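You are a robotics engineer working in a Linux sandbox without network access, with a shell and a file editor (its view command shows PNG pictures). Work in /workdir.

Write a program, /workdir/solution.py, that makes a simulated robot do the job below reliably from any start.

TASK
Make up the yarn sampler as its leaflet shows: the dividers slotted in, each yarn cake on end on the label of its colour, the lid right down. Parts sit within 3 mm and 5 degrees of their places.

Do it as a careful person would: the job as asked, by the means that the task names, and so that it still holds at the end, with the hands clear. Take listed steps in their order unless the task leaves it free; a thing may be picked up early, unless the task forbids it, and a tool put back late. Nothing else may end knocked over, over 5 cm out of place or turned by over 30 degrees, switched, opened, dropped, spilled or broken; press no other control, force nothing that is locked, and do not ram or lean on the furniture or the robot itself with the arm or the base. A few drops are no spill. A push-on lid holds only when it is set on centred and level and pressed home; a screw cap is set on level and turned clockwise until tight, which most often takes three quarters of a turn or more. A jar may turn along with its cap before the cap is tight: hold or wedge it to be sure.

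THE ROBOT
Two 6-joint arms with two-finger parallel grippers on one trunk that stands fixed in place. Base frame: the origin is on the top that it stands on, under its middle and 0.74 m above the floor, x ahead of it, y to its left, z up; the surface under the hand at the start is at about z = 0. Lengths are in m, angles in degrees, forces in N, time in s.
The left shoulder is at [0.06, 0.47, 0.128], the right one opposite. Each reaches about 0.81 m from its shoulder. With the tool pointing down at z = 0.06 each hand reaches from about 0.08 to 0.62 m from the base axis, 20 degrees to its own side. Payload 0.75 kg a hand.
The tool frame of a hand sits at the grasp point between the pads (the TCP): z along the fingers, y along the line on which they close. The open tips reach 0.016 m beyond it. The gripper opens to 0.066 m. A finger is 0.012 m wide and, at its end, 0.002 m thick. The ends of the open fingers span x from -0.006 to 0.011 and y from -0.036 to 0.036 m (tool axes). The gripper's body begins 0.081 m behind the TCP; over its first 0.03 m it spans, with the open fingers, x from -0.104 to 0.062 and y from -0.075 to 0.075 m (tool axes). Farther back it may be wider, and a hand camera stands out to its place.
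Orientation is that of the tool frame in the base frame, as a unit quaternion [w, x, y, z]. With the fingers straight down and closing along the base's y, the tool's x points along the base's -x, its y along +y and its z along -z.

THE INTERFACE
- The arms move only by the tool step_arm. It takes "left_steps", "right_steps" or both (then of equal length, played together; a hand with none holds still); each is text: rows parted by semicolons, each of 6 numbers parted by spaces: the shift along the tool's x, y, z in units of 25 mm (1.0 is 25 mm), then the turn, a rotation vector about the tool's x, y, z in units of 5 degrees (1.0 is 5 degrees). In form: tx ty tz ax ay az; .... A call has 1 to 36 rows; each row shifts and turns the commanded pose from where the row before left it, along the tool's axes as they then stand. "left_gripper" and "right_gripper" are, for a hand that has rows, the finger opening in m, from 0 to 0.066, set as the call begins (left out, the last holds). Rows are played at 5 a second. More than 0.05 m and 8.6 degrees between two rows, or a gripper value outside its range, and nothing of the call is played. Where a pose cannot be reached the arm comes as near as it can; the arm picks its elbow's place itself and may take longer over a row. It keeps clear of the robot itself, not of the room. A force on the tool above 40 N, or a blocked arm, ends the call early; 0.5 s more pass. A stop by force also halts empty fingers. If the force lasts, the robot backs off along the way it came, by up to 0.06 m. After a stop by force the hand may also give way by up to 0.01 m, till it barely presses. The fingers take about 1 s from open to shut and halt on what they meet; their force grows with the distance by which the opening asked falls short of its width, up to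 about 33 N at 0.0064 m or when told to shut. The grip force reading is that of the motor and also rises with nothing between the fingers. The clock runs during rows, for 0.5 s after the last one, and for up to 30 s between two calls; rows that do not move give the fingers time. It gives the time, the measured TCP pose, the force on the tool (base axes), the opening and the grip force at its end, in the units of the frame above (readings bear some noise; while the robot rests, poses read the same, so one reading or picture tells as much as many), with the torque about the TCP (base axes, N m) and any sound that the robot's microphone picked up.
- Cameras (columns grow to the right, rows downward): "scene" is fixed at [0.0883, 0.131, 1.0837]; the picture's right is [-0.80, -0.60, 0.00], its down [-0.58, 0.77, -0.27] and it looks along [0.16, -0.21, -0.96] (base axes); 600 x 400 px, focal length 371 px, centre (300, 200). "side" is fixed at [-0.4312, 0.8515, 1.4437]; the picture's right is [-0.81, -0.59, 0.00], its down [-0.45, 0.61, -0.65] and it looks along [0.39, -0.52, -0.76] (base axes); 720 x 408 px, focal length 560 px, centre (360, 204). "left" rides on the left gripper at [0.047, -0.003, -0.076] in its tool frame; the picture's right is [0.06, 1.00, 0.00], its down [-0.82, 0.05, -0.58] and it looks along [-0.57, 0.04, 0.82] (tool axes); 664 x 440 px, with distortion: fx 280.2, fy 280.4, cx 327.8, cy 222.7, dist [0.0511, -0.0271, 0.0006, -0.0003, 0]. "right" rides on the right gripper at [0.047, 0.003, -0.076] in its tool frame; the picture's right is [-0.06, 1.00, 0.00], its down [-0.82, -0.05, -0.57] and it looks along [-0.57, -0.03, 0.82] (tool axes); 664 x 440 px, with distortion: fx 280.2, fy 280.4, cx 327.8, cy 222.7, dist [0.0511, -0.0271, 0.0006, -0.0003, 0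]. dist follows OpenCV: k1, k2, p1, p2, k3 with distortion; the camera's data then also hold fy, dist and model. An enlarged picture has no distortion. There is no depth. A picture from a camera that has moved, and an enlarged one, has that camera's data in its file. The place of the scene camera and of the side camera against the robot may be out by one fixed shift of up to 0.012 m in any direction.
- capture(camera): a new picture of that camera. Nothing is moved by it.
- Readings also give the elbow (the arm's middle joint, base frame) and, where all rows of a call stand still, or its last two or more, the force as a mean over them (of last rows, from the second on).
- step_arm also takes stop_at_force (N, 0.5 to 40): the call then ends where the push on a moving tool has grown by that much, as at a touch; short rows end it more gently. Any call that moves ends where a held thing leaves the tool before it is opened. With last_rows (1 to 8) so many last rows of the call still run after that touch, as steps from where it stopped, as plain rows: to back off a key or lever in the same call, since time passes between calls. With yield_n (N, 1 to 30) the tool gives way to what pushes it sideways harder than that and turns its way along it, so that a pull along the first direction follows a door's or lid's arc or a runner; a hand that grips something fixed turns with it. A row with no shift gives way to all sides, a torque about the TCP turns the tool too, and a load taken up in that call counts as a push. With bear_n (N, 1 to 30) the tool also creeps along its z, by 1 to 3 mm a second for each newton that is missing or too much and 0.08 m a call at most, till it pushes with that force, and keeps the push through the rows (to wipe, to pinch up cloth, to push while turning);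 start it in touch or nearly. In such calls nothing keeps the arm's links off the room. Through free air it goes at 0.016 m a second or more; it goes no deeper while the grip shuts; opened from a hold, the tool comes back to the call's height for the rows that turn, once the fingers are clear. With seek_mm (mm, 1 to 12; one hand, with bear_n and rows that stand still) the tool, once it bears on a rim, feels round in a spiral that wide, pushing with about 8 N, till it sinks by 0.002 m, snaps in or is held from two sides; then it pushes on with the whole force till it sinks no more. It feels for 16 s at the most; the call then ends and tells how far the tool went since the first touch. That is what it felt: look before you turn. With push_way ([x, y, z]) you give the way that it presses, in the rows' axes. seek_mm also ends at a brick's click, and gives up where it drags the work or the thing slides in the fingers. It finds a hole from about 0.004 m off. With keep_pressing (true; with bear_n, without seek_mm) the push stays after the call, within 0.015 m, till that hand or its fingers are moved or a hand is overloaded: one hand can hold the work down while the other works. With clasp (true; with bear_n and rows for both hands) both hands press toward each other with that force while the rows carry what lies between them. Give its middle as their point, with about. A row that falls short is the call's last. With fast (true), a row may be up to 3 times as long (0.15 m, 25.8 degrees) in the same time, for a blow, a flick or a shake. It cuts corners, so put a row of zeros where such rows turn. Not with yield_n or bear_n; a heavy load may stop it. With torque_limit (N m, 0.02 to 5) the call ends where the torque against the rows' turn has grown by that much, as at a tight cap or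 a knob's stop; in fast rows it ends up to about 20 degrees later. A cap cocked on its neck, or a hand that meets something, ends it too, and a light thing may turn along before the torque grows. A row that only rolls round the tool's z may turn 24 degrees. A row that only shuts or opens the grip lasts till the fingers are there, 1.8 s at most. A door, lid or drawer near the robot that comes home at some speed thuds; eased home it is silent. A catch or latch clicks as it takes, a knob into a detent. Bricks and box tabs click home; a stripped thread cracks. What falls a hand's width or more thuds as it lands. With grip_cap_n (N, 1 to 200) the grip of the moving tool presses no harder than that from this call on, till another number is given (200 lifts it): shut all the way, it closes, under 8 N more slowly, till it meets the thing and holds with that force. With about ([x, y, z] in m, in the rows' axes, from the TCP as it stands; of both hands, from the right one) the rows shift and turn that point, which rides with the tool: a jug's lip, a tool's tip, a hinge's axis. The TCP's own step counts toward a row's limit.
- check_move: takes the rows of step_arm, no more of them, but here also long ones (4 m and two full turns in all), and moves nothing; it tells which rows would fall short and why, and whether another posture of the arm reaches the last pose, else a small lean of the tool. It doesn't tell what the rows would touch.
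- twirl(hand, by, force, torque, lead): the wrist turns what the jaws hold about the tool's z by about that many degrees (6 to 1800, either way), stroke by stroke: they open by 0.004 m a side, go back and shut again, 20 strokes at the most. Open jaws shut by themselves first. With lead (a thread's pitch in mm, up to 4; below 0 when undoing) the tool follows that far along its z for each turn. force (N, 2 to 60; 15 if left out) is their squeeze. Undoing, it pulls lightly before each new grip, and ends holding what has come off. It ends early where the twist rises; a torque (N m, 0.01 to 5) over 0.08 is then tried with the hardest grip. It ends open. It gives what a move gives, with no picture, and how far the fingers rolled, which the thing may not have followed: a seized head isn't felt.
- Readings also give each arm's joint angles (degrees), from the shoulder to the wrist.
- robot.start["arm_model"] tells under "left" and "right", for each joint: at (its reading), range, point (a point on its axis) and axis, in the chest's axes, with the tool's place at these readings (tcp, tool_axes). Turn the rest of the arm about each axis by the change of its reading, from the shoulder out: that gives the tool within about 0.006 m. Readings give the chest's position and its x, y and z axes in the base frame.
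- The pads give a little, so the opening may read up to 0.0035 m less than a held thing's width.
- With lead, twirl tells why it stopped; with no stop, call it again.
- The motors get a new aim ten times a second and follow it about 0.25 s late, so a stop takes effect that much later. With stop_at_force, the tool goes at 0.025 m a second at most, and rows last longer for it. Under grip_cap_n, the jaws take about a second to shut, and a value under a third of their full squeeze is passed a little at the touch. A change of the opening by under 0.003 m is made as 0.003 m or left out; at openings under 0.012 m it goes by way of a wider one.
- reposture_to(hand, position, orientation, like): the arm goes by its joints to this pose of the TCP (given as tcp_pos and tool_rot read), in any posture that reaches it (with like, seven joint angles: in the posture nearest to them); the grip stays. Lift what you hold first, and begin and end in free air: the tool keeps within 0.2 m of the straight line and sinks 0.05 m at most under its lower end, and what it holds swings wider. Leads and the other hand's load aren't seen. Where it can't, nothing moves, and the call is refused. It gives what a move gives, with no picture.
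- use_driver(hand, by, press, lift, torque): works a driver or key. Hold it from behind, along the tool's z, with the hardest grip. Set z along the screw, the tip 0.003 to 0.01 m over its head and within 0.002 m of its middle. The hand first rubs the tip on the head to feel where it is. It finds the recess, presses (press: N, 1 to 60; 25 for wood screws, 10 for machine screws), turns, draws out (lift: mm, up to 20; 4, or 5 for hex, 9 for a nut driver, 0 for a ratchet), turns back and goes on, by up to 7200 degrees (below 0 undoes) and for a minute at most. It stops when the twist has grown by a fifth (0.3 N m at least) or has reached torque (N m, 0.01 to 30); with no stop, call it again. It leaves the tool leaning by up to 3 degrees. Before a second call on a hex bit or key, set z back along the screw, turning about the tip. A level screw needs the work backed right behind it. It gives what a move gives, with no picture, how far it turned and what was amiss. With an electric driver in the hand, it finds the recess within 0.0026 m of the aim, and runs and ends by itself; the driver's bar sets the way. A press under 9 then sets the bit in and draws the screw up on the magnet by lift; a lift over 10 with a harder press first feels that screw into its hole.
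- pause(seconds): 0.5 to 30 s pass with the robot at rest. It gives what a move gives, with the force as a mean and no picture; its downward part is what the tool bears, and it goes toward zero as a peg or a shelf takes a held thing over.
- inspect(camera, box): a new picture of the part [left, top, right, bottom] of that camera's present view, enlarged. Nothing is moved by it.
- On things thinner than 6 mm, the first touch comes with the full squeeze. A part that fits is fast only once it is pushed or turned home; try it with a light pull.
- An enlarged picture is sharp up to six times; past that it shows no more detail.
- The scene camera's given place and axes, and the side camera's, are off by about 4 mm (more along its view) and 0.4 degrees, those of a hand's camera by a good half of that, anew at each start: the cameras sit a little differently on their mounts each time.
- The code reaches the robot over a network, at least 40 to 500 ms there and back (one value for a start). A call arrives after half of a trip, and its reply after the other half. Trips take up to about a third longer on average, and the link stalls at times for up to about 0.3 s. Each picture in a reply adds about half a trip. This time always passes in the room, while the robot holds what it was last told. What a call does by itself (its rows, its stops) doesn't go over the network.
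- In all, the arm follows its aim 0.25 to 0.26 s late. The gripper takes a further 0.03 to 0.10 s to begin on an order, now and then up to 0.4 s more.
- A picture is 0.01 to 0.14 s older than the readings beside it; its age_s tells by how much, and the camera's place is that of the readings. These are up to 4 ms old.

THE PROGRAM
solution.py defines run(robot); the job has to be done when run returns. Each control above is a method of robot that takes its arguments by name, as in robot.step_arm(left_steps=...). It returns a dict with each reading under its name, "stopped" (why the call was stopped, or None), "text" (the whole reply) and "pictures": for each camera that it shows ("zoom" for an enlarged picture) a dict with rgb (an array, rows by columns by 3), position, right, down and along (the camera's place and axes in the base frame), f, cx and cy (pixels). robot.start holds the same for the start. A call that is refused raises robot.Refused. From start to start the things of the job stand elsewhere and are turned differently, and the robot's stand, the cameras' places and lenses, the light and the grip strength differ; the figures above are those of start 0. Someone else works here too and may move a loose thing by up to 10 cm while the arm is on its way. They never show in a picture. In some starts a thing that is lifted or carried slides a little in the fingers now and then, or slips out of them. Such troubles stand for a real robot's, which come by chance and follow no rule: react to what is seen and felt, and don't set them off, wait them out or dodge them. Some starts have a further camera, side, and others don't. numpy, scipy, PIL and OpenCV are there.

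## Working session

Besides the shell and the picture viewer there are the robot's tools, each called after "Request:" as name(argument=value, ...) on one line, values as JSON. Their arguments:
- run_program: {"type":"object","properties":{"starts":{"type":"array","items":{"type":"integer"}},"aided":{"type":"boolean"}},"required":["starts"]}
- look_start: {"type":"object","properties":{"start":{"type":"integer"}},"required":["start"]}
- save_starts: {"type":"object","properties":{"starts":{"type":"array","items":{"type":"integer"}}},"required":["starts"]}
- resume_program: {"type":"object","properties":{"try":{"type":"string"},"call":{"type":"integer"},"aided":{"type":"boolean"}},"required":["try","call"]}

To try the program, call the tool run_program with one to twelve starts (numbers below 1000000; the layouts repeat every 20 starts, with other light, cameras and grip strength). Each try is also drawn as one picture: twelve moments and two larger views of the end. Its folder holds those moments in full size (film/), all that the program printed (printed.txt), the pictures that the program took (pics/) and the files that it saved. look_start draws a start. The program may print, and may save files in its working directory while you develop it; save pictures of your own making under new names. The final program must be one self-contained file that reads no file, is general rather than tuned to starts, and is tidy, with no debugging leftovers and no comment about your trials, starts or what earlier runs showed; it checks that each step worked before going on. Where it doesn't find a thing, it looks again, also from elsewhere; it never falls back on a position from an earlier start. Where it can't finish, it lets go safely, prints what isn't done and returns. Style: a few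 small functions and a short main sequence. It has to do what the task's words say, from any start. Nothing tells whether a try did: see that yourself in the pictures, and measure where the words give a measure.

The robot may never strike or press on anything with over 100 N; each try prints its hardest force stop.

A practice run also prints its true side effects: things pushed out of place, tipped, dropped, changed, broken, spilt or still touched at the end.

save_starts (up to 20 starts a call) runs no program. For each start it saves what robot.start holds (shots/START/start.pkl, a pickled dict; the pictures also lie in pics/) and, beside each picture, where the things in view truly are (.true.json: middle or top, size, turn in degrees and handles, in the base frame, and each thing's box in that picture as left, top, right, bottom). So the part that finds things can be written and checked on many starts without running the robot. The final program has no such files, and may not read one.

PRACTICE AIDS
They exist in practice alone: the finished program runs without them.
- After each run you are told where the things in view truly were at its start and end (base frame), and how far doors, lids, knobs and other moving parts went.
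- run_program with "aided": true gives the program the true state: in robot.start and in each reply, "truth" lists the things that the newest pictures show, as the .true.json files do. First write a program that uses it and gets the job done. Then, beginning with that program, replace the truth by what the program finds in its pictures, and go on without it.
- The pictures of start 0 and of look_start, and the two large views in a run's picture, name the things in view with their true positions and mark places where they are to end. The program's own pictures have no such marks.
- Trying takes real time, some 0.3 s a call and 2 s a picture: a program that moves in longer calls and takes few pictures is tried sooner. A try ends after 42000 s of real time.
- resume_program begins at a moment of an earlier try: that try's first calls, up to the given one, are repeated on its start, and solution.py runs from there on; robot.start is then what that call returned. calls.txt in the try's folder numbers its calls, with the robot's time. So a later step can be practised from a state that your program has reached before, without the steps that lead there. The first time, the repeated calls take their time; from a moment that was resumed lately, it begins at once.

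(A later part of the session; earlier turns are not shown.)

View /workdir/v/scenes0.png

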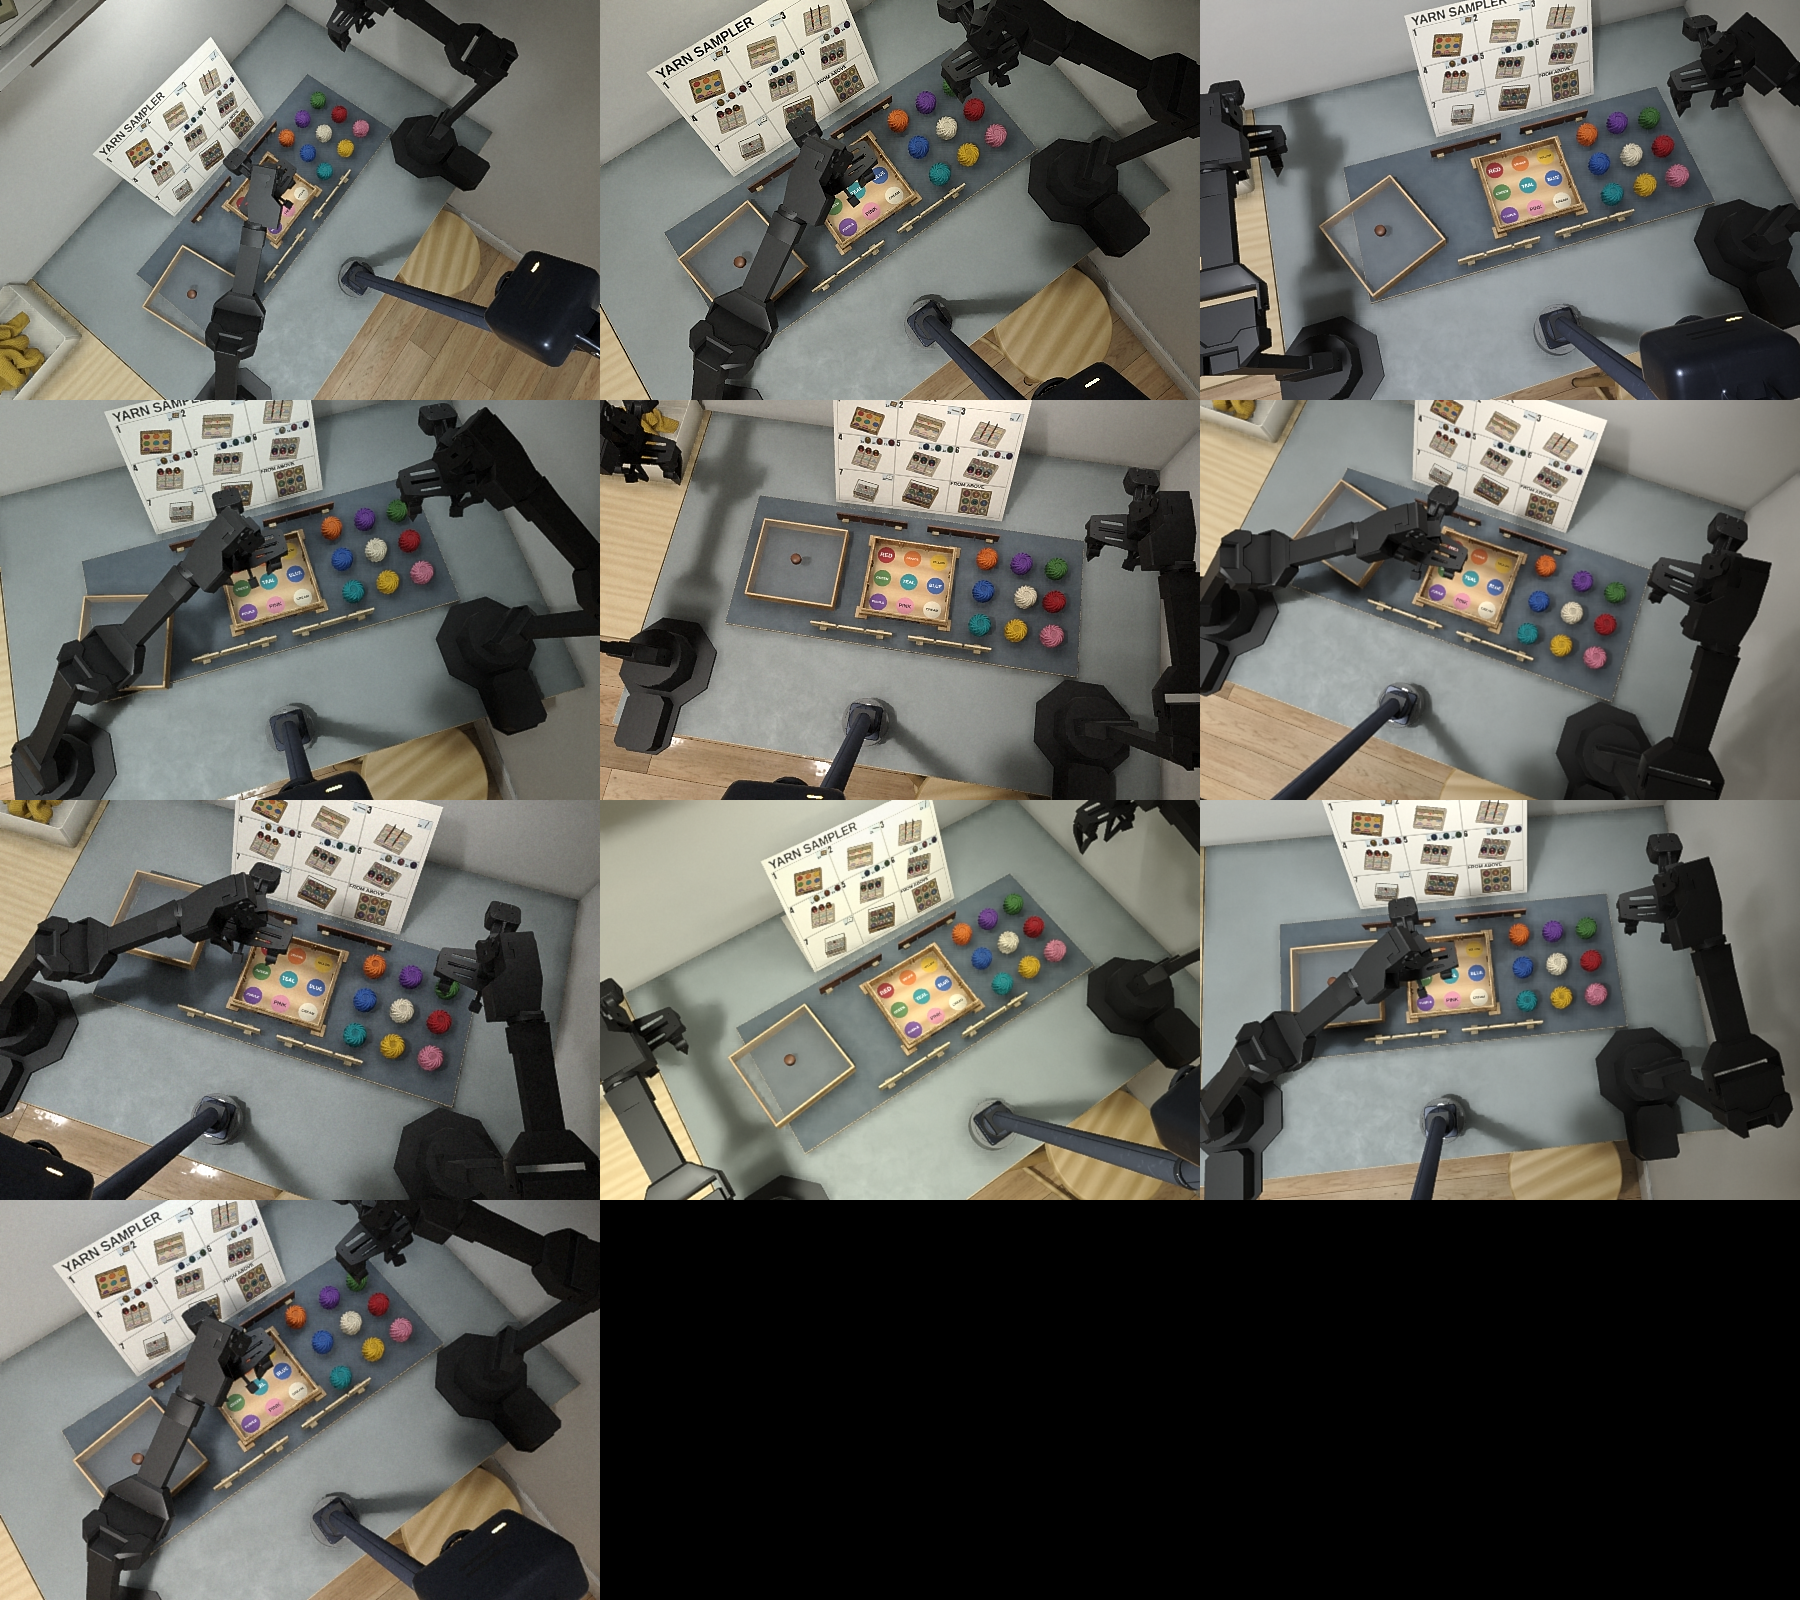

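View /workdir/v/scenes1.png

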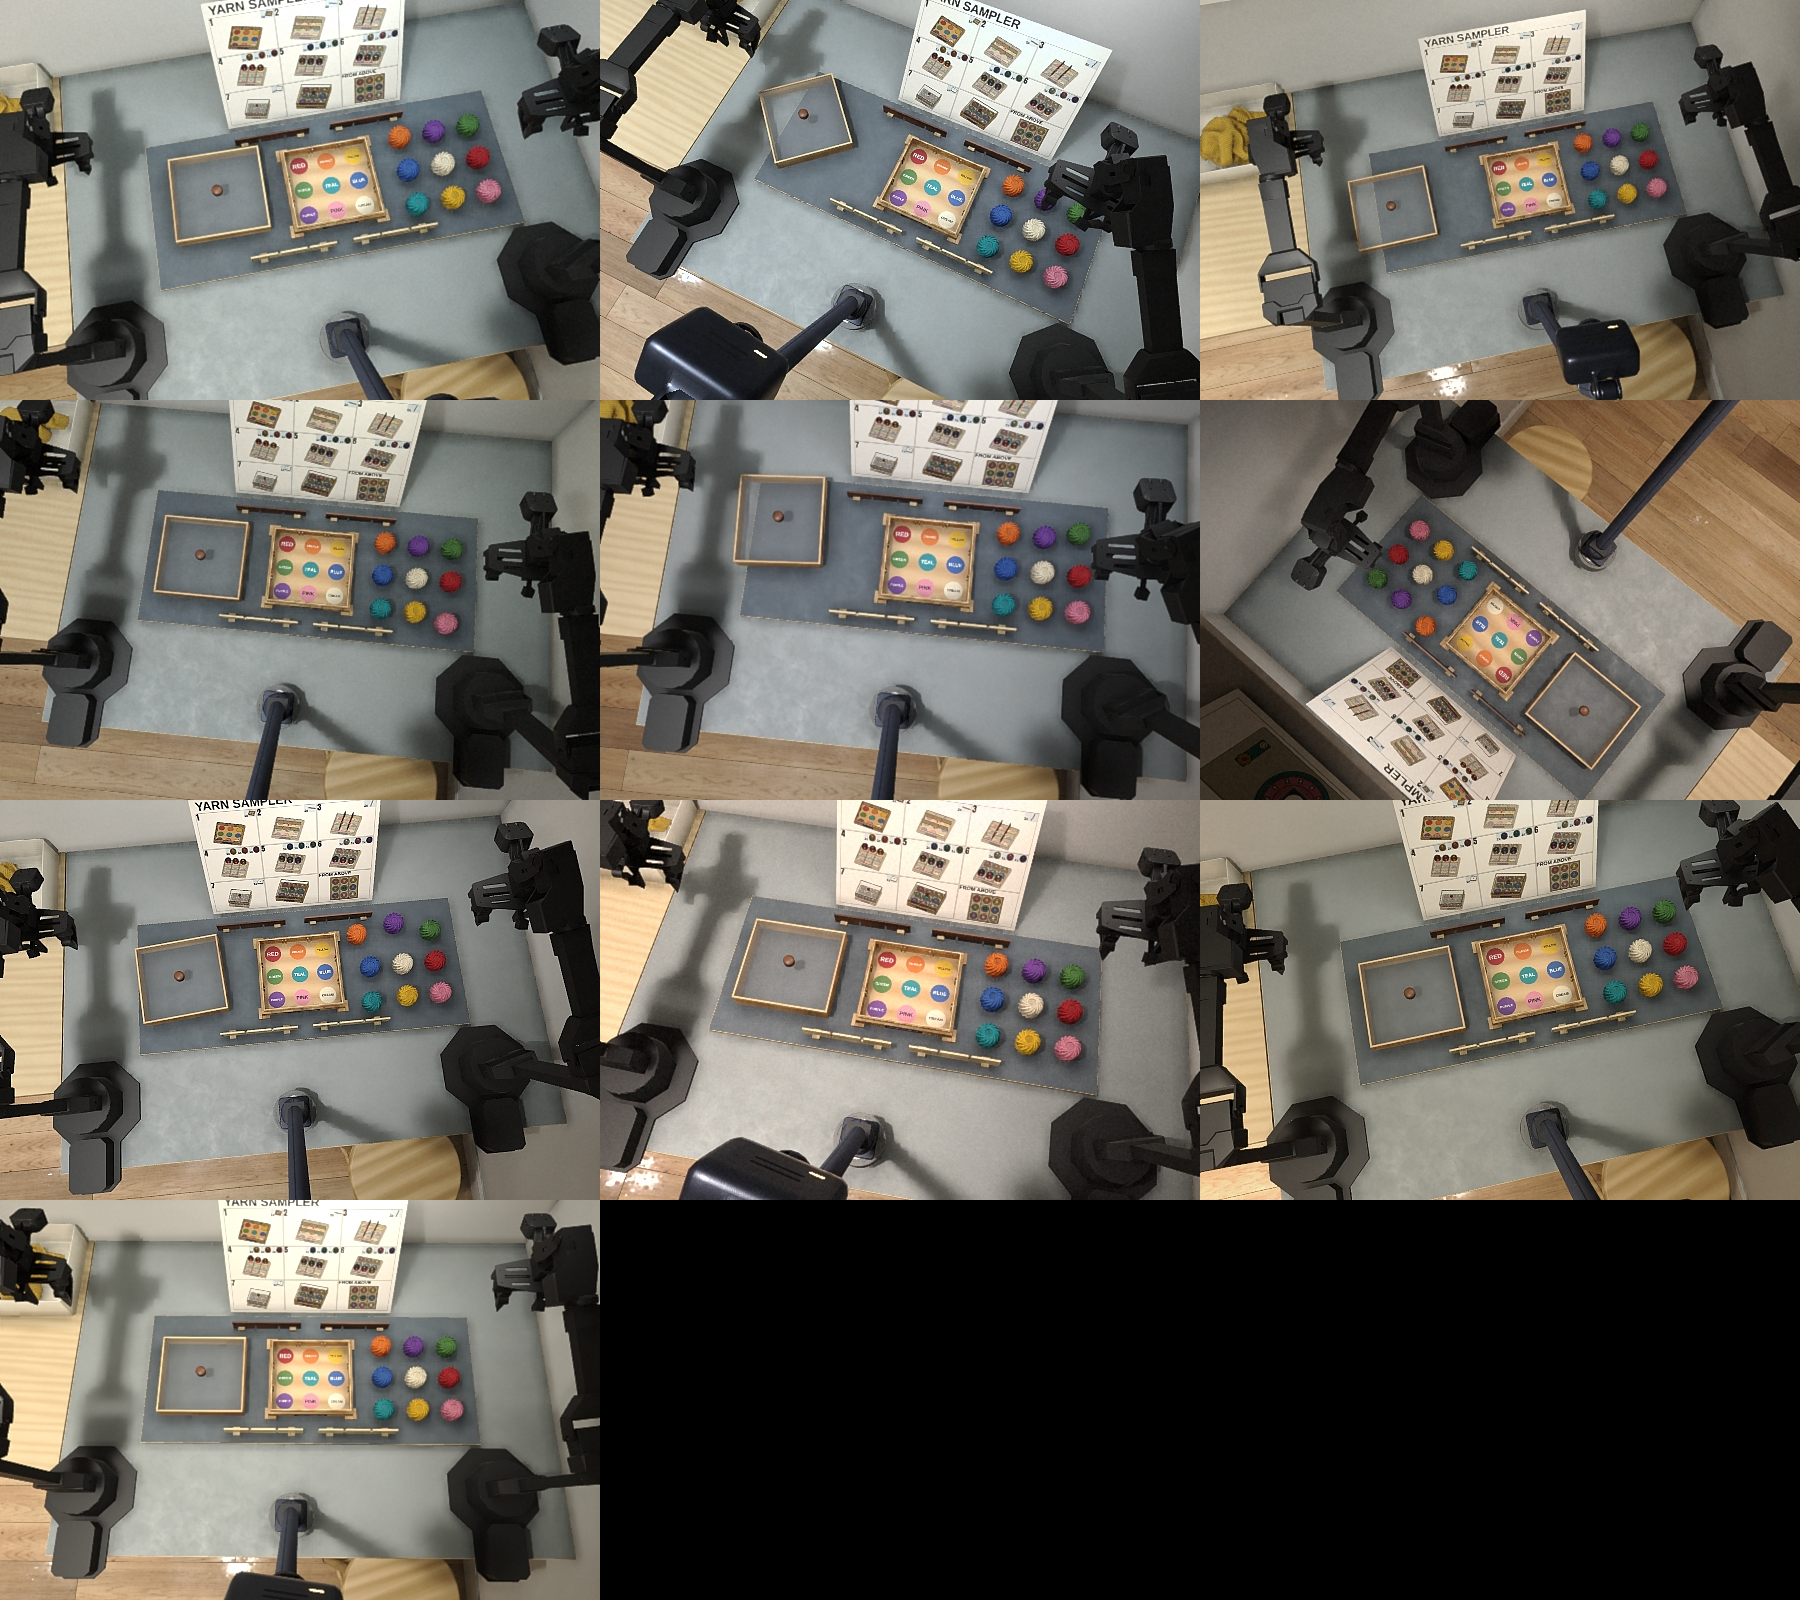

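```bash
cd /workdir; python3 - <<'E'
import json,glob
for s in range(20):
    T=json.load(open(f'shots/{s}/pics/000_scene.true.json'))['things']
    print(s,[(t['centre'][0],t['centre'][1]) for t in T if t['name']=='sample cake'], set(t['tilt'] for t in T if 'tilt' in t))
E
cat > solution.py <<'E'
import numpy as np, pickle
from scipy.spatial.transform import Rotation as Rot
def R_of(q): return Rot.from_quat([q[1],q[2],q[3],q[0]]).as_matrix()
def run(robot):
    s=robot.start
    print(s['text'])
    for name,box in dict(leaf=[220,0,410,115],leaf2=[220,0,320,66],leaf3=[310,0,410,66],leaf4=[220,50,320,116],leaf5=[310,50,410,116],box=[250,130,370,215],lid=[145,125,265,215],pale=[215,200,315,266],dark=[220,100,320,166],cakes=[360,130,480,220]).items():
        r=robot.inspect(camera='scene',box=box)
        print(name,{k:(v if k!='rgb' else v.shape) for k,v in r['pictures']['zoom'].items()}, r.keys(), r['text'])
E
```

```text
0 [(0.333, -0.383), (0.415, -0.219), (0.251, -0.301), (0.415, -0.383), (0.258, -0.202), (0.333, -0.219), (0.415, -0.301), (0.251, -0.383), (0.333, -0.301)] {0}
1 [(0.333, -0.383), (0.415, -0.219), (0.251, -0.301), (0.415, -0.383), (0.251, -0.219), (0.333, -0.219), (0.415, -0.301), (0.251, -0.383), (0.333, -0.301)] {0}
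2 [(0.333, -0.383), (0.415, -0.219), (0.251, -0.301), (0.415, -0.383), (0.251, -0.219), (0.333, -0.219), (0.425, -0.302), (0.251, -0.383), (0.333, -0.301)] {0}
3 [(0.333, -0.383), (0.415, -0.219), (0.251, -0.301), (0.415, -0.383), (0.251, -0.219), (0.333, -0.219), (0.415, -0.301), (0.251, -0.383), (0.333, -0.301)] {0}
4 [(0.333, -0.383), (0.415, -0.219), (0.251, -0.301), (0.415, -0.383), (0.251, -0.219), (0.333, -0.219), (0.415, -0.301), (0.251, -0.383), (0.334, -0.317)] {0}
5 [(0.333, -0.383), (0.421, -0.206), (0.251, -0.301), (0.415, -0.383), (0.251, -0.219), (0.333, -0.219), (0.415, -0.301), (0.251, -0.383), (0.333, -0.301)] {0}
6 [(0.333, -0.383), (0.415, -0.219), (0.251, -0.301), (0.415, -0.383), (0.251, -0.219), (0.333, -0.219), (0.415, -0.301), (0.251, -0.383), (0.333, -0.301)] {0}
7 [(0.333, -0.383), (0.415, -0.219), (0.251, -0.301), (0.415, -0.383), (0.251, -0.219), (0.333, -0.219), (0.415, -0.301), (0.251, -0.383), (0.333, -0.301)] {0}
8 [(0.333, -0.383), (0.415, -0.219), (0.251, -0.301), (0.415, -0.383), (0.251, -0.219), (0.333, -0.219), (0.415, -0.301), (0.251, -0.383), (0.333, -0.301)] {0}
9 [(0.333, -0.383), (0.42, -0.207), (0.251, -0.301), (0.415, -0.383), (0.24, -0.2), (0.333, -0.219), (0.415, -0.301), (0.251, -0.383), (0.333, -0.301)] {0}
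10 [(0.333, -0.383), (0.415, -0.219), (0.251, -0.301), (0.415, -0.383), (0.251, -0.219), (0.333, -0.219), (0.415, -0.301), (0.251, -0.383), (0.333, -0.301)] {0}
11 [(0.333, -0.383), (0.415, -0.219), (0.251, -0.301), (0.415, -0.383), (0.251, -0.219), (0.333, -0.219), (0.415, -0.301), (0.251, -0.383), (0.333, -0.301)] {0}
12 [(0.333, -0.383), (0.415, -0.219), (0.251, -0.301), (0.415, -0.383), (0.251, -0.219), (0.333, -0.219), (0.415, -0.301), (0.251, -0.383), (0.333, -0.301)] {0}
13 [(0.333, -0.383), (0.415, -0.219), (0.251, -0.301), (0.415, -0.383), (0.251, -0.219), (0.333, -0.219), (0.415, -0.301), (0.231, -0.376), (0.333, -0.301)] {0}
14 [(0.333, -0.383), (0.415, -0.219), (0.251, -0.301), (0.431, -0.378), (0.251, -0.219), (0.333, -0.219), (0.415, -0.301), (0.251, -0.383), (0.333, -0.301)] {0}
15 [(0.333, -0.383), (0.427, -0.209), (0.251, -0.301), (0.415, -0.383), (0.251, -0.219), (0.333, -0.219), (0.415, -0.301), (0.251, -0.383), (0.333, -0.301)] {0}
16 [(0.333, -0.383), (0.421, -0.196), (0.251, -0.301), (0.415, -0.383), (0.244, -0.212), (0.333, -0.219), (0.442, -0.293), (0.251, -0.383), (0.333, -0.301)] {0}
17 [(0.333, -0.383), (0.415, -0.219), (0.251, -0.301), (0.415, -0.383), (0.251, -0.219), (0.333, -0.219), (0.415, -0.301), (0.251, -0.383), (0.333, -0.301)] {0}
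18 [(0.333, -0.383), (0.415, -0.219), (0.251, -0.301), (0.415, -0.383), (0.251, -0.219), (0.333, -0.219), (0.415, -0.301), (0.251, -0.383), (0.333, -0.301)] {0}
19 [(0.333, -0.383), (0.415, -0.219), (0.251, -0.301), (0.415, -0.383), (0.251, -0.219), (0.333, -0.219), (0.415, -0.301), (0.251, -0.383), (0.333, -0.301)] {0}
```

Request:
run_program(starts=[19])

```text
start 19: the program ran to its end; ended at 6 s after 10 calls; force stops 0; side effects: none; picture: runs/002_start19/film.png
truly, at the start (base frame, m): pale divider middle [0.198, 0.068, 0.027], turned -90.0 degrees; dark divider middle [0.475, 0.068, 0.027], turned -90.0 degrees; pale divider middle [0.198, -0.156, 0.027], turned -90.0 degrees; dark divider middle [0.475, -0.156, 0.027], turned -90.0 degrees; sample cake middle [0.333, -0.383, 0.033], turned -90.0 degrees; sample cake middle [0.415, -0.219, 0.033], turned -50.0 degrees; sample cake middle [0.251, -0.301, 0.033], turned -10.0 degrees; sample cake middle [0.415, -0.383, 0.033], turned 30.0 degrees; sample cake middle [0.251, -0.219, 0.033], turned 70.0 degrees; sample cake middle [0.333, -0.219, 0.033], turned 110.0 degrees; sample cake middle [0.415, -0.301, 0.033], turned 150.0 degrees; sample cake middle [0.251, -0.383, 0.033], turned -170.0 degrees; sample cake middle [0.333, -0.301, 0.033], turned -130.0 degrees; sampler lid middle [0.335, 0.221, 0.041], turned -90.0 degrees; yellow baby jumper middle [0.622, 0.741, 0.029], its own corners (two of the hem, then the upper outer ends) [[0.58, 0.812, 0.006], [0.688, 0.631, 0.009], [0.673, 0.771, 0.008], [0.665, 0.769, 0.005]], the middle of its top edge [0.659, 0.798, 0.019], 21% lying open; finishing basket middle [0.625, 0.725, 0.04], turned -90.0 degrees
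truly, at the end (base frame, m): pale divider middle [0.198, 0.068, 0.027], turned -90.0 degrees; dark divider middle [0.475, 0.068, 0.027], turned -90.0 degrees; pale divider middle [0.198, -0.156, 0.027], turned -90.0 degrees; dark divider middle [0.475, -0.156, 0.027], turned -90.0 degrees; sample cake middle [0.333, -0.383, 0.033], turned -90.0 degrees; sample cake middle [0.415, -0.219, 0.033], turned -50.0 degrees; sample cake middle [0.251, -0.301, 0.033], turned -10.0 degrees; sample cake middle [0.415, -0.383, 0.033], turned 30.0 degrees; sample cake middle [0.251, -0.219, 0.033], turned 70.0 degrees; sample cake middle [0.333, -0.219, 0.033], turned 110.0 degrees; sample cake middle [0.415, -0.301, 0.033], turned 150.0 degrees; sample cake middle [0.251, -0.383, 0.033], turned -170.0 degrees; sample cake middle [0.333, -0.301, 0.033], turned -130.0 degrees; sampler lid middle [0.335, 0.221, 0.041], turned -90.0 degrees; yellow baby jumper middle [0.622, 0.741, 0.029], its own corners (two of the hem, then the upper outer ends) [[0.58, 0.812, 0.006], [0.688, 0.631, 0.009], [0.673, 0.771, 0.008], [0.665, 0.769, 0.005]], the middle of its top edge [0.659, 0.798, 0.019], 21% lying open; finishing basket middle [0.625, 0.725, 0.04], turned -90.0 degrees
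 cx and cy of its own', 'pictures']) 6.00 times; it has an f, cx and cy of its own
leaf5 {'position': array([-0.0519, -0.0071,  1.0962]), 'right': array([ 0.0074, -1.    ,  0.    ]), 'down': array([-0.9559, -0.0071, -0.2935]), 'along': array([ 0.2935,  0.0022, -0.956 ]), 'f': 2764.4, 'cx': -60.0, 'cy': 902.0, 'age_s': 0.073, 'rgb': (400, 600, 3)} dict_keys(['stopped', 'text', '6.00 times; it has an f, cx and cy of its own', 'pictures']) 6.00 times; it has an f, cx and cy of its own
box {'position': array([-0.0519, -0.0071,  1.0962]), 'right': array([ 0.0074, -1.    ,  0.    ]), 'down': array([-0.9559, -0.0071, -0.2935]), 'along': array([ 0.2935,  0.0022, -0.956 ]), 'f': 2168.1, 'cx': 252.9, 'cy': 329.4, 'age_s': 0.106, 'rgb': (400, 600, 3)} dict_keys(['stopped', 'text', '4.71 times; it has an f, cx and cy of its own', 'pictures']) 4.71 times; it has an f, cx and cy of its own
lid {'position': array([-0.0519, -0.0071,  1.0962]), 'right': array([ 0.0074, -1.    ,  0.    ]), 'down': array([-0.9559, -0.0071, -0.2935]), 'along': array([ 0.2935,  0.0022, -0.956 ]), 'f': 2047.7, 'cx': 722.2, 'cy': 333.3, 'age_s': 0.113, 'rgb': (400, 600, 3)} dict_keys(['stopped', 'text', '4.44 times; it has an f, cx and cy of its own', 'pictures']) 4.44 times; it has an f, cx and cy of its own
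pale {'position': array([-0.0519, -0.0071,  1.0962]), 'right': array([ 0.0074, -1.    ,  0.    ]), 'down': array([-0.9559, -0.0071, -0.2935]), 'along': array([ 0.2935,  0.0022, -0.956 ]), 'f': 2764.4, 'cx': 510.0, 'cy': 2.0, 'age_s': 0.074, 'rgb': (400, 600, 3)} dict_keys(['stopped', 'text', '6.00 times; it has an f, cx and cy of its own', 'pictures']) 6.00 times; it has an f, cx and cy of its own
dark {'position': array([-0.0519, -0.0071,  1.0962]), 'right': array([ 0.0074, -1.    ,  0.    ]), 'down': array([-0.9559, -0.0071, -0.2935]), 'along': array([ 0.2935,  0.0022, -0.956 ]), 'f': 2764.4, 'cx': 480.0, 'cy': 602.0, 'age_s': 0.061, 'rgb': (400, 600, 3)} dict_keys(['stopped', 'text', '6.00 times; it has an f, cx and cy of its own', 'pictures']) 6.00 times; it has an f, cx and cy of its own
cakes {'position': array([-0.0519, -0.0071,  1.0962]), 'right': array([ 0.0074, -1.    ,  0.    ]), 'down': array([-0.9559, -0.0071, -0.2935]), 'along': array([ 0.2935,  0.0022, -0.956 ]), 'f': 2047.7, 'cx': -233.3, 'cy': 311.1, 'age_s': 0.094, 'rgb': (400, 600, 3)} dict_keys(['stopped', 'text', '4.44 times; it has an f, cx and cy of its own', 'pictures']) 4.44 times; it has an f, cx and cy of its own
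```

```bash
cd /workdir; ls runs/002_start19 runs/002_start19/pics; cat runs/002_start19/calls.txt; cat > mont.py <<'E'
import sys
from PIL import Image
out=sys.argv[1]; n=int(sys.argv[2]); sc=float(sys.argv[3]); fs=sys.argv[4:]
ims=[Image.open(f).convert('RGB') for f in fs]
ims=[i.resize((int(i.width*sc),int(i.height*sc)),Image.LANCZOS) for i in ims]
w=max(i.width for i in ims);h=max(i.height for i in ims)
M=Image.new('RGB',(w*n,h*((len(ims)+n-1)//n)))
for k,i in enumerate(ims): M.paste(i,((k%n)*w,(k//n)*h))
M.save(out)
E
python3 mont.py v/a.png 2 1.3 runs/002_start19/pics/00[2-5]*.png; python3 mont.py v/b.png 2 1.3 runs/002_start19/pics/00[6-9]*.png
```

```text
runs/002_start19:
calls.txt
film
film.png
pics
printed.txt
solution.py

runs/002_start19/pics:
000_left.json
000_left.png
000_right.json
000_right.png
000_scene.json
000_scene.png
000_side.json
000_side.png
001_zoom.json
001_zoom.png
002_zoom.json
002_zoom.png
003_zoom.json
003_zoom.png
004_zoom.json
004_zoom.png
005_zoom.json
005_zoom.png
006_zoom.json
006_zoom.png
007_zoom.json
007_zoom.png
008_zoom.json
008_zoom.png
009_zoom.json
009_zoom.png
010_zoom.json
010_zoom.png
1 0.2 s inspect
2 0.8 s inspect
3 1.4 s inspect
4 2.0 s inspect
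5 2.5 s inspect
6 3.0 s inspect
7 3.6 s inspect
8 4.1 s inspect
9 4.7 s inspect
10 5.2 s inspect
```

View /workdir/v/a.png

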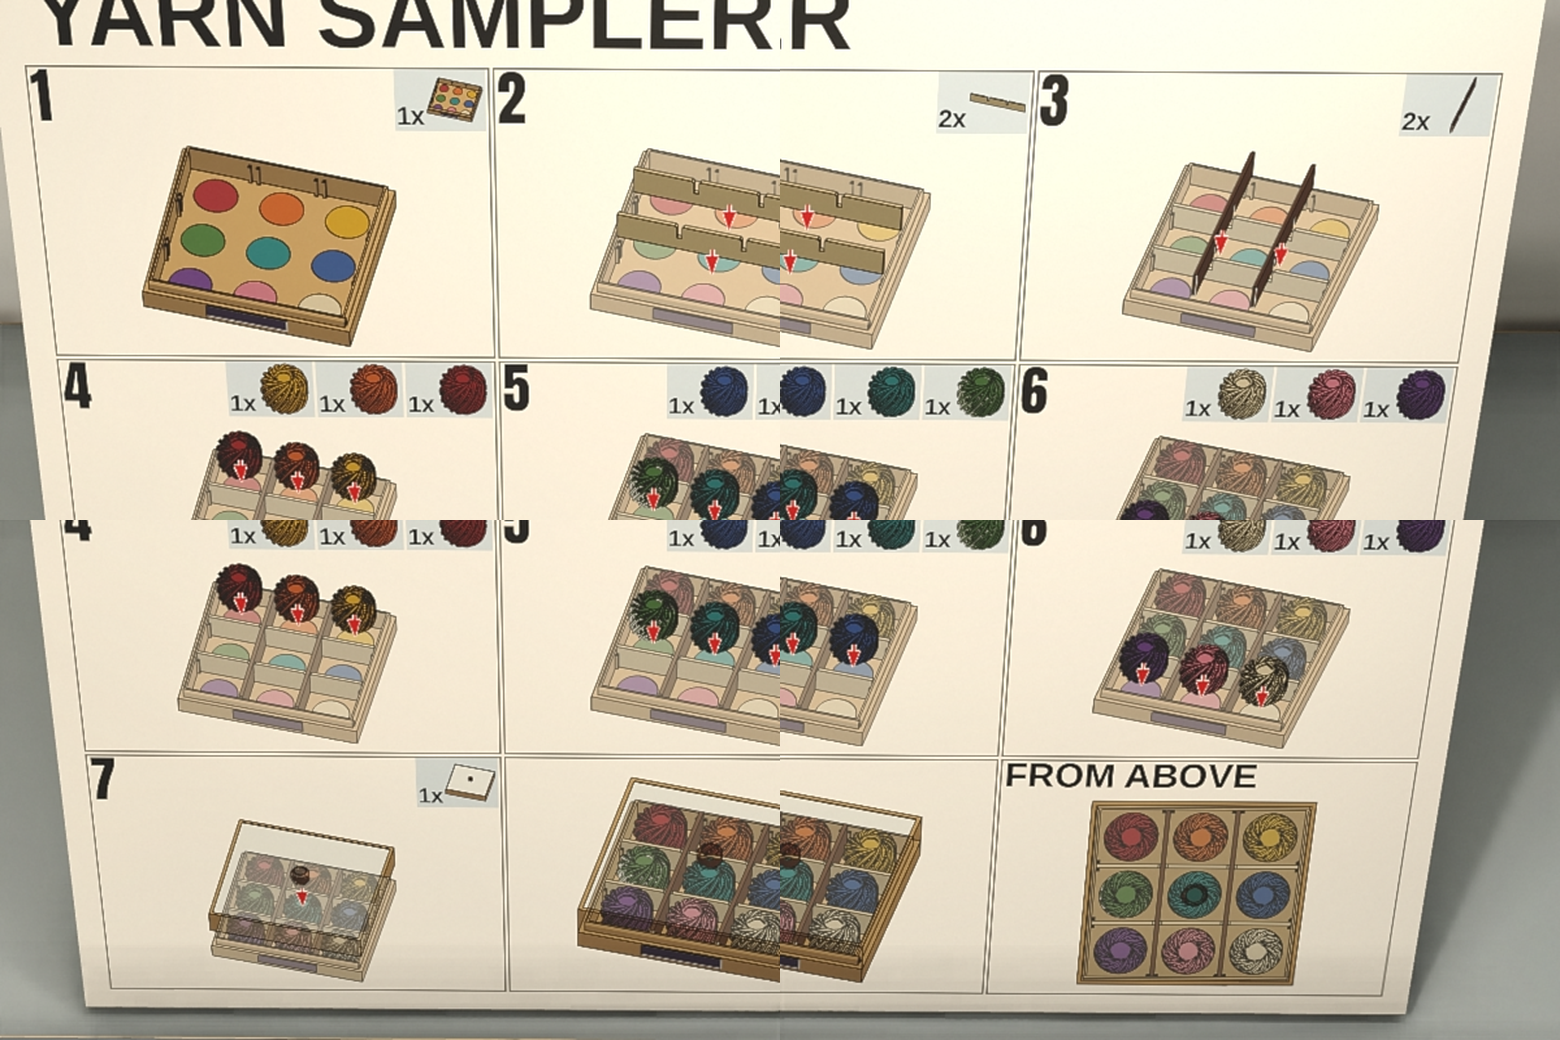

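View /workdir/v/b.png

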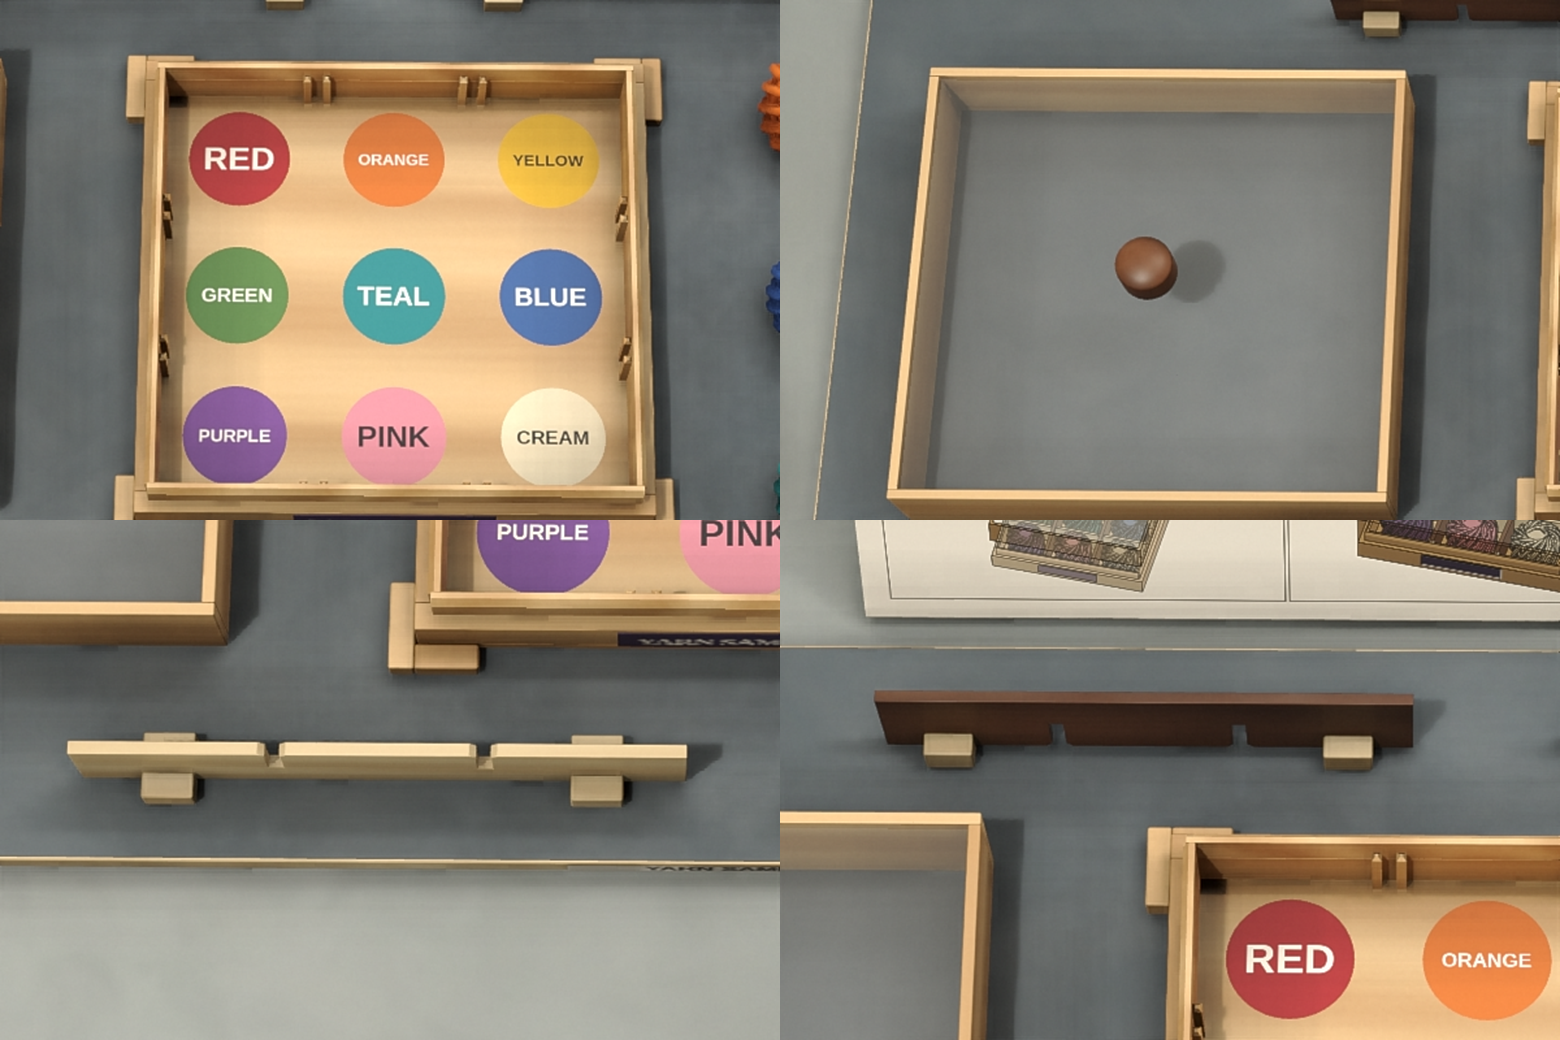

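```bash
cd /workdir; cat > solution.py <<'E'
import numpy as np, pickle, os, sys
from scipy.spatial.transform import Rotation as Rot
def R_of(q): return Rot.from_quat([q[1],q[2],q[3],q[0]]).as_matrix()
DOWN=np.diag([-1.,1,-1])
def Rz(a): return Rot.from_euler('z',a,degrees=True).as_matrix()
def rows(p0,R0,p1,R1,vs=0.03,va=7):
    rv=Rot.from_matrix(R0.T@R1).as_rotvec()
    n=int(max(1,np.ceil(np.linalg.norm(p1-p0)/vs),np.ceil(np.degrees(np.linalg.norm(rv))/va)))
    out=[];R=R0
    for i in range(n):
        t=R.T@(p1-p0)/n
        out.append(' '.join('%.5f'%v for v in [*(t/0.025),*(np.degrees(rv)/n/5)]))
        R=R@Rot.from_rotvec(rv/n).as_matrix()
    return out
def run(robot):
    print(os.getcwd(), [m for m in dir(robot) if not m.startswith('_')])
    s=robot.start
    cmd={h:[np.array(s[h+'_tcp_pos']),R_of(s[h+'_tool_rot'])] for h in ('left','right')}
    def go(h,p,R,still=0,**kw):
        p=np.array(p,float)
        rr=rows(*cmd[h],p,R)+['0 0 0 0 0 0']*still
        r=robot.step_arm(**{h+'_steps':';'.join(rr)},**kw)
        cmd[h]=[p,R]
        e=np.array(r[h+'_tcp_pos'])-p
        er=np.degrees(Rot.from_matrix(R_of(r[h+'_tool_rot'])@R.T).as_rotvec())
        print(h,r['time_s'],np.round(p,4),'err',np.round(e*1000,1),np.round(er,2),r[h+'_contact_force'],r['stopped'],list(r.get('pictures',{})))
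        return r
    h='right'
    r=go(h,*cmd[h]); print(r['text'])
    r=go(h,*cmd[h])
    P=np.array([0.335,-0.044,0.12])
    r=go(h,P,DOWN); print(r['text'])
    robot.capture(camera='right')
    go(h,P,DOWN)
    go(h,P,DOWN,still=5)
    for ax in range(3):
        for d in (1,2,3,4,6,10,9,8,7,6,4,0,-4,0):
            Q=P.copy();Q[ax]+=d/1000
            go(h,Q,DOWN)
    r=robot.capture(camera='right'); print(r['text'])
    r=robot.check_move(right_steps='-2.4 2.56 0 0 0 0'); print(r['text'])
    r=robot.pause(seconds=1); print(r['text'])
E
```

```text
(no output)
```

Request:
run_program(starts=[19])

```text
start 19: the program ran to its end; ended at 59 s after 51 calls; force stops 0; side effects: none; picture: runs/003_start19/film.png
truly, at the start (base frame, m): pale divider middle [0.198, 0.068, 0.027], turned -90.0 degrees; dark divider middle [0.475, 0.068, 0.027], turned -90.0 degrees; pale divider middle [0.198, -0.156, 0.027], turned -90.0 degrees; dark divider middle [0.475, -0.156, 0.027], turned -90.0 degrees; sample cake middle [0.333, -0.383, 0.033], turned -90.0 degrees; sample cake middle [0.415, -0.219, 0.033], turned -50.0 degrees; sample cake middle [0.251, -0.301, 0.033], turned -10.0 degrees; sample cake middle [0.415, -0.383, 0.033], turned 30.0 degrees; sample cake middle [0.251, -0.219, 0.033], turned 70.0 degrees; sample cake middle [0.333, -0.219, 0.033], turned 110.0 degrees; sample cake middle [0.415, -0.301, 0.033], turned 150.0 degrees; sample cake middle [0.251, -0.383, 0.033], turned -170.0 degrees; sample cake middle [0.333, -0.301, 0.033], turned -130.0 degrees; sampler lid middle [0.335, 0.221, 0.041], turned -90.0 degrees; yellow baby jumper middle [0.622, 0.741, 0.029], its own corners (two of the hem, then the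 upper outer ends) [[0.58, 0.812, 0.006], [0.688, 0.631, 0.009], [0.673, 0.771, 0.008], [0.665, 0.769, 0.005]], the middle of its top edge [0.659, 0.798, 0.019], 21% lying open; finishing basket middle [0.625, 0.725, 0.04], turned -90.0 degrees
truly, at the end (base frame, m): pale divider middle [0.198, 0.068, 0.027], turned -90.0 degrees; dark divider middle [0.475, 0.068, 0.027], turned -90.0 degrees; pale divider middle [0.198, -0.156, 0.027], turned -90.0 degrees; dark divider middle [0.475, -0.156, 0.027], turned -90.0 degrees; sample cake middle [0.333, -0.383, 0.033], turned -90.0 degrees; sample cake middle [0.415, -0.219, 0.033], turned -50.0 degrees; sample cake middle [0.251, -0.301, 0.033], turned -10.0 degrees; sample cake middle [0.415, -0.383, 0.033], turned 30.0 degrees; sample cake middle [0.251, -0.219, 0.033], turned 70.0 degrees; sample cake middle [0.333, -0.219, 0.033], turned 110.0 degrees; sample cake middle [0.415, -0.301, 0.033], turned 150.0 degrees; sample cake middle [0.251, -0.383, 0.033], turned -170.0 degrees; sample cake middle [0.333, -0.301, 0.033], turned -130.0 degrees; sampler lid middle [0.335, 0.221, 0.041], turned -90.0 degrees; sampler box middle [0.335, -0.044, 0.028], turned -90.0 degrees; sampler board middle [0.34, -0.044, 0.011], turned -90.0 degrees
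] [-1.6   0.   -0.11] [-3.3, -6.4, -2.4] None []
right 41.8 [ 0.335 -0.044  0.121] err [ 0.4 -1.4 -9. ] [-1.6   0.   -0.11] [-2.7, -3.8, -2.7] None []
right 42.8 [ 0.335 -0.044  0.122] err [ 0.7 -1.6 -9.1] [-1.6   0.   -0.11] [-4.0, -6.1, -3.6] None []
right 43.9 [ 0.335 -0.044  0.123] err [ 0.8 -1.5 -9.8] [-1.6   0.   -0.11] [-0.6, -1.8, -1.2] None []
right 45.0 [ 0.335 -0.044  0.124] err [  0.6  -1.8 -10.6] [-1.72  0.   -0.11] [-2.0, -3.6, -2.3] None []
right 46.1 [ 0.335 -0.044  0.126] err [  0.4  -1.7 -10.8] [-1.83  0.11 -0.11] [-2.5, -3.9, -2.8] None []
right 47.4 [ 0.335 -0.044  0.13 ] err [  0.3  -1.8 -11.9] [-1.95  0.11 -0.11] [-1.9, -4.2, -2.9] None []
right 48.5 [ 0.335 -0.044  0.129] err [ 0.7 -1.5 -9.5] [-1.72  0.11 -0.11] [-3.2, -5.3, -3.3] None []
right 49.6 [ 0.335 -0.044  0.128] err [ 0.7 -1.3 -8.2] [-1.72  0.   -0.11] [1.2, 0.7, -0.2] None []
right 50.6 [ 0.335 -0.044  0.127] err [ 1.6 -0.3 -7.2] [-1.38 -0.23 -0.11] [4.7, 6.8, 1.9] None []
right 51.6 [ 0.335 -0.044  0.126] err [ 1.4 -0.4 -7.5] [-1.38 -0.23 -0.11] [4.9, 7.8, 1.8] None []
right 52.7 [ 0.335 -0.044  0.124] err [ 1.7  0.1 -5.6] [-1.15 -0.34 -0.11] [1.6, 3.4, 0.7] None []
right 53.8 [ 0.335 -0.044  0.12 ] err [ 2.2  0.8 -3.3] [-1.03 -0.46 -0.11] [3.7, 5.4, 2.9] None []
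right 54.9 [ 0.335 -0.044  0.116] err [ 1.9  0.4 -3. ] [-1.03 -0.46 -0.11] [2.9, 4.6, 2.5] None []
right 56.0 [ 0.335 -0.044  0.12 ] err [ 1.3 -0.7 -7.3] [-1.26 -0.23 -0.11] [-0.4, 0.8, -1.0] None []
taken
right hand would fall short: row 1 (row 1: the arm is stretched; short by 0.022 m and 0.0 degrees; no clear posture reaches the last pose from here; it does with the tool turned by [30.0, 0.0, 1.0] degrees about the base axes)
time_s: 59.0
left_tcp_pos: [0.3972, 0.4708, 0.297]
left_tool_rot: [-0.01, 0.002, 1.0, 0.0]
left_contact_force: [0.4, -0.5, 0.7]
left_mean force: [-0.19, -0.2, 0.01]
left_moment: [-0.01, 0.02, 0.01]
left_gripper_width: 0.066
left_gripper_force: 0.1
left_joint angles: [-0.1, -2.1, 0.0, 79.3, 0.0, 103.9, -0.4]
left_elbow: [0.108, 0.47, 0.4303]
right_tcp_pos: [0.3364, -0.0448, 0.1128]
right_tool_rot: [0.002, 0.001, 1.0, -0.011]
right_contact_force: [-0.6, 0.5, -1.1]
right_mean force: [-0.45, 0.18, -0.65]
right_moment: [0.1, -0.06, -0.06]
right_gripper_width: 0.066
right_gripper_force: 0.0
right_joint angles: [57.3, 32.8, 0.0, 63.9, -0.9, 84.2, 57.5]
right_elbow: [0.1751, -0.2911, 0.348]
chest position: [-0.0001, -0.0003, 0.1281]
chest axes: [[1.0, 0.0, 0.0], [0.0, 1.0, 0.0], [0.0, 0.0, 1.0]]
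```

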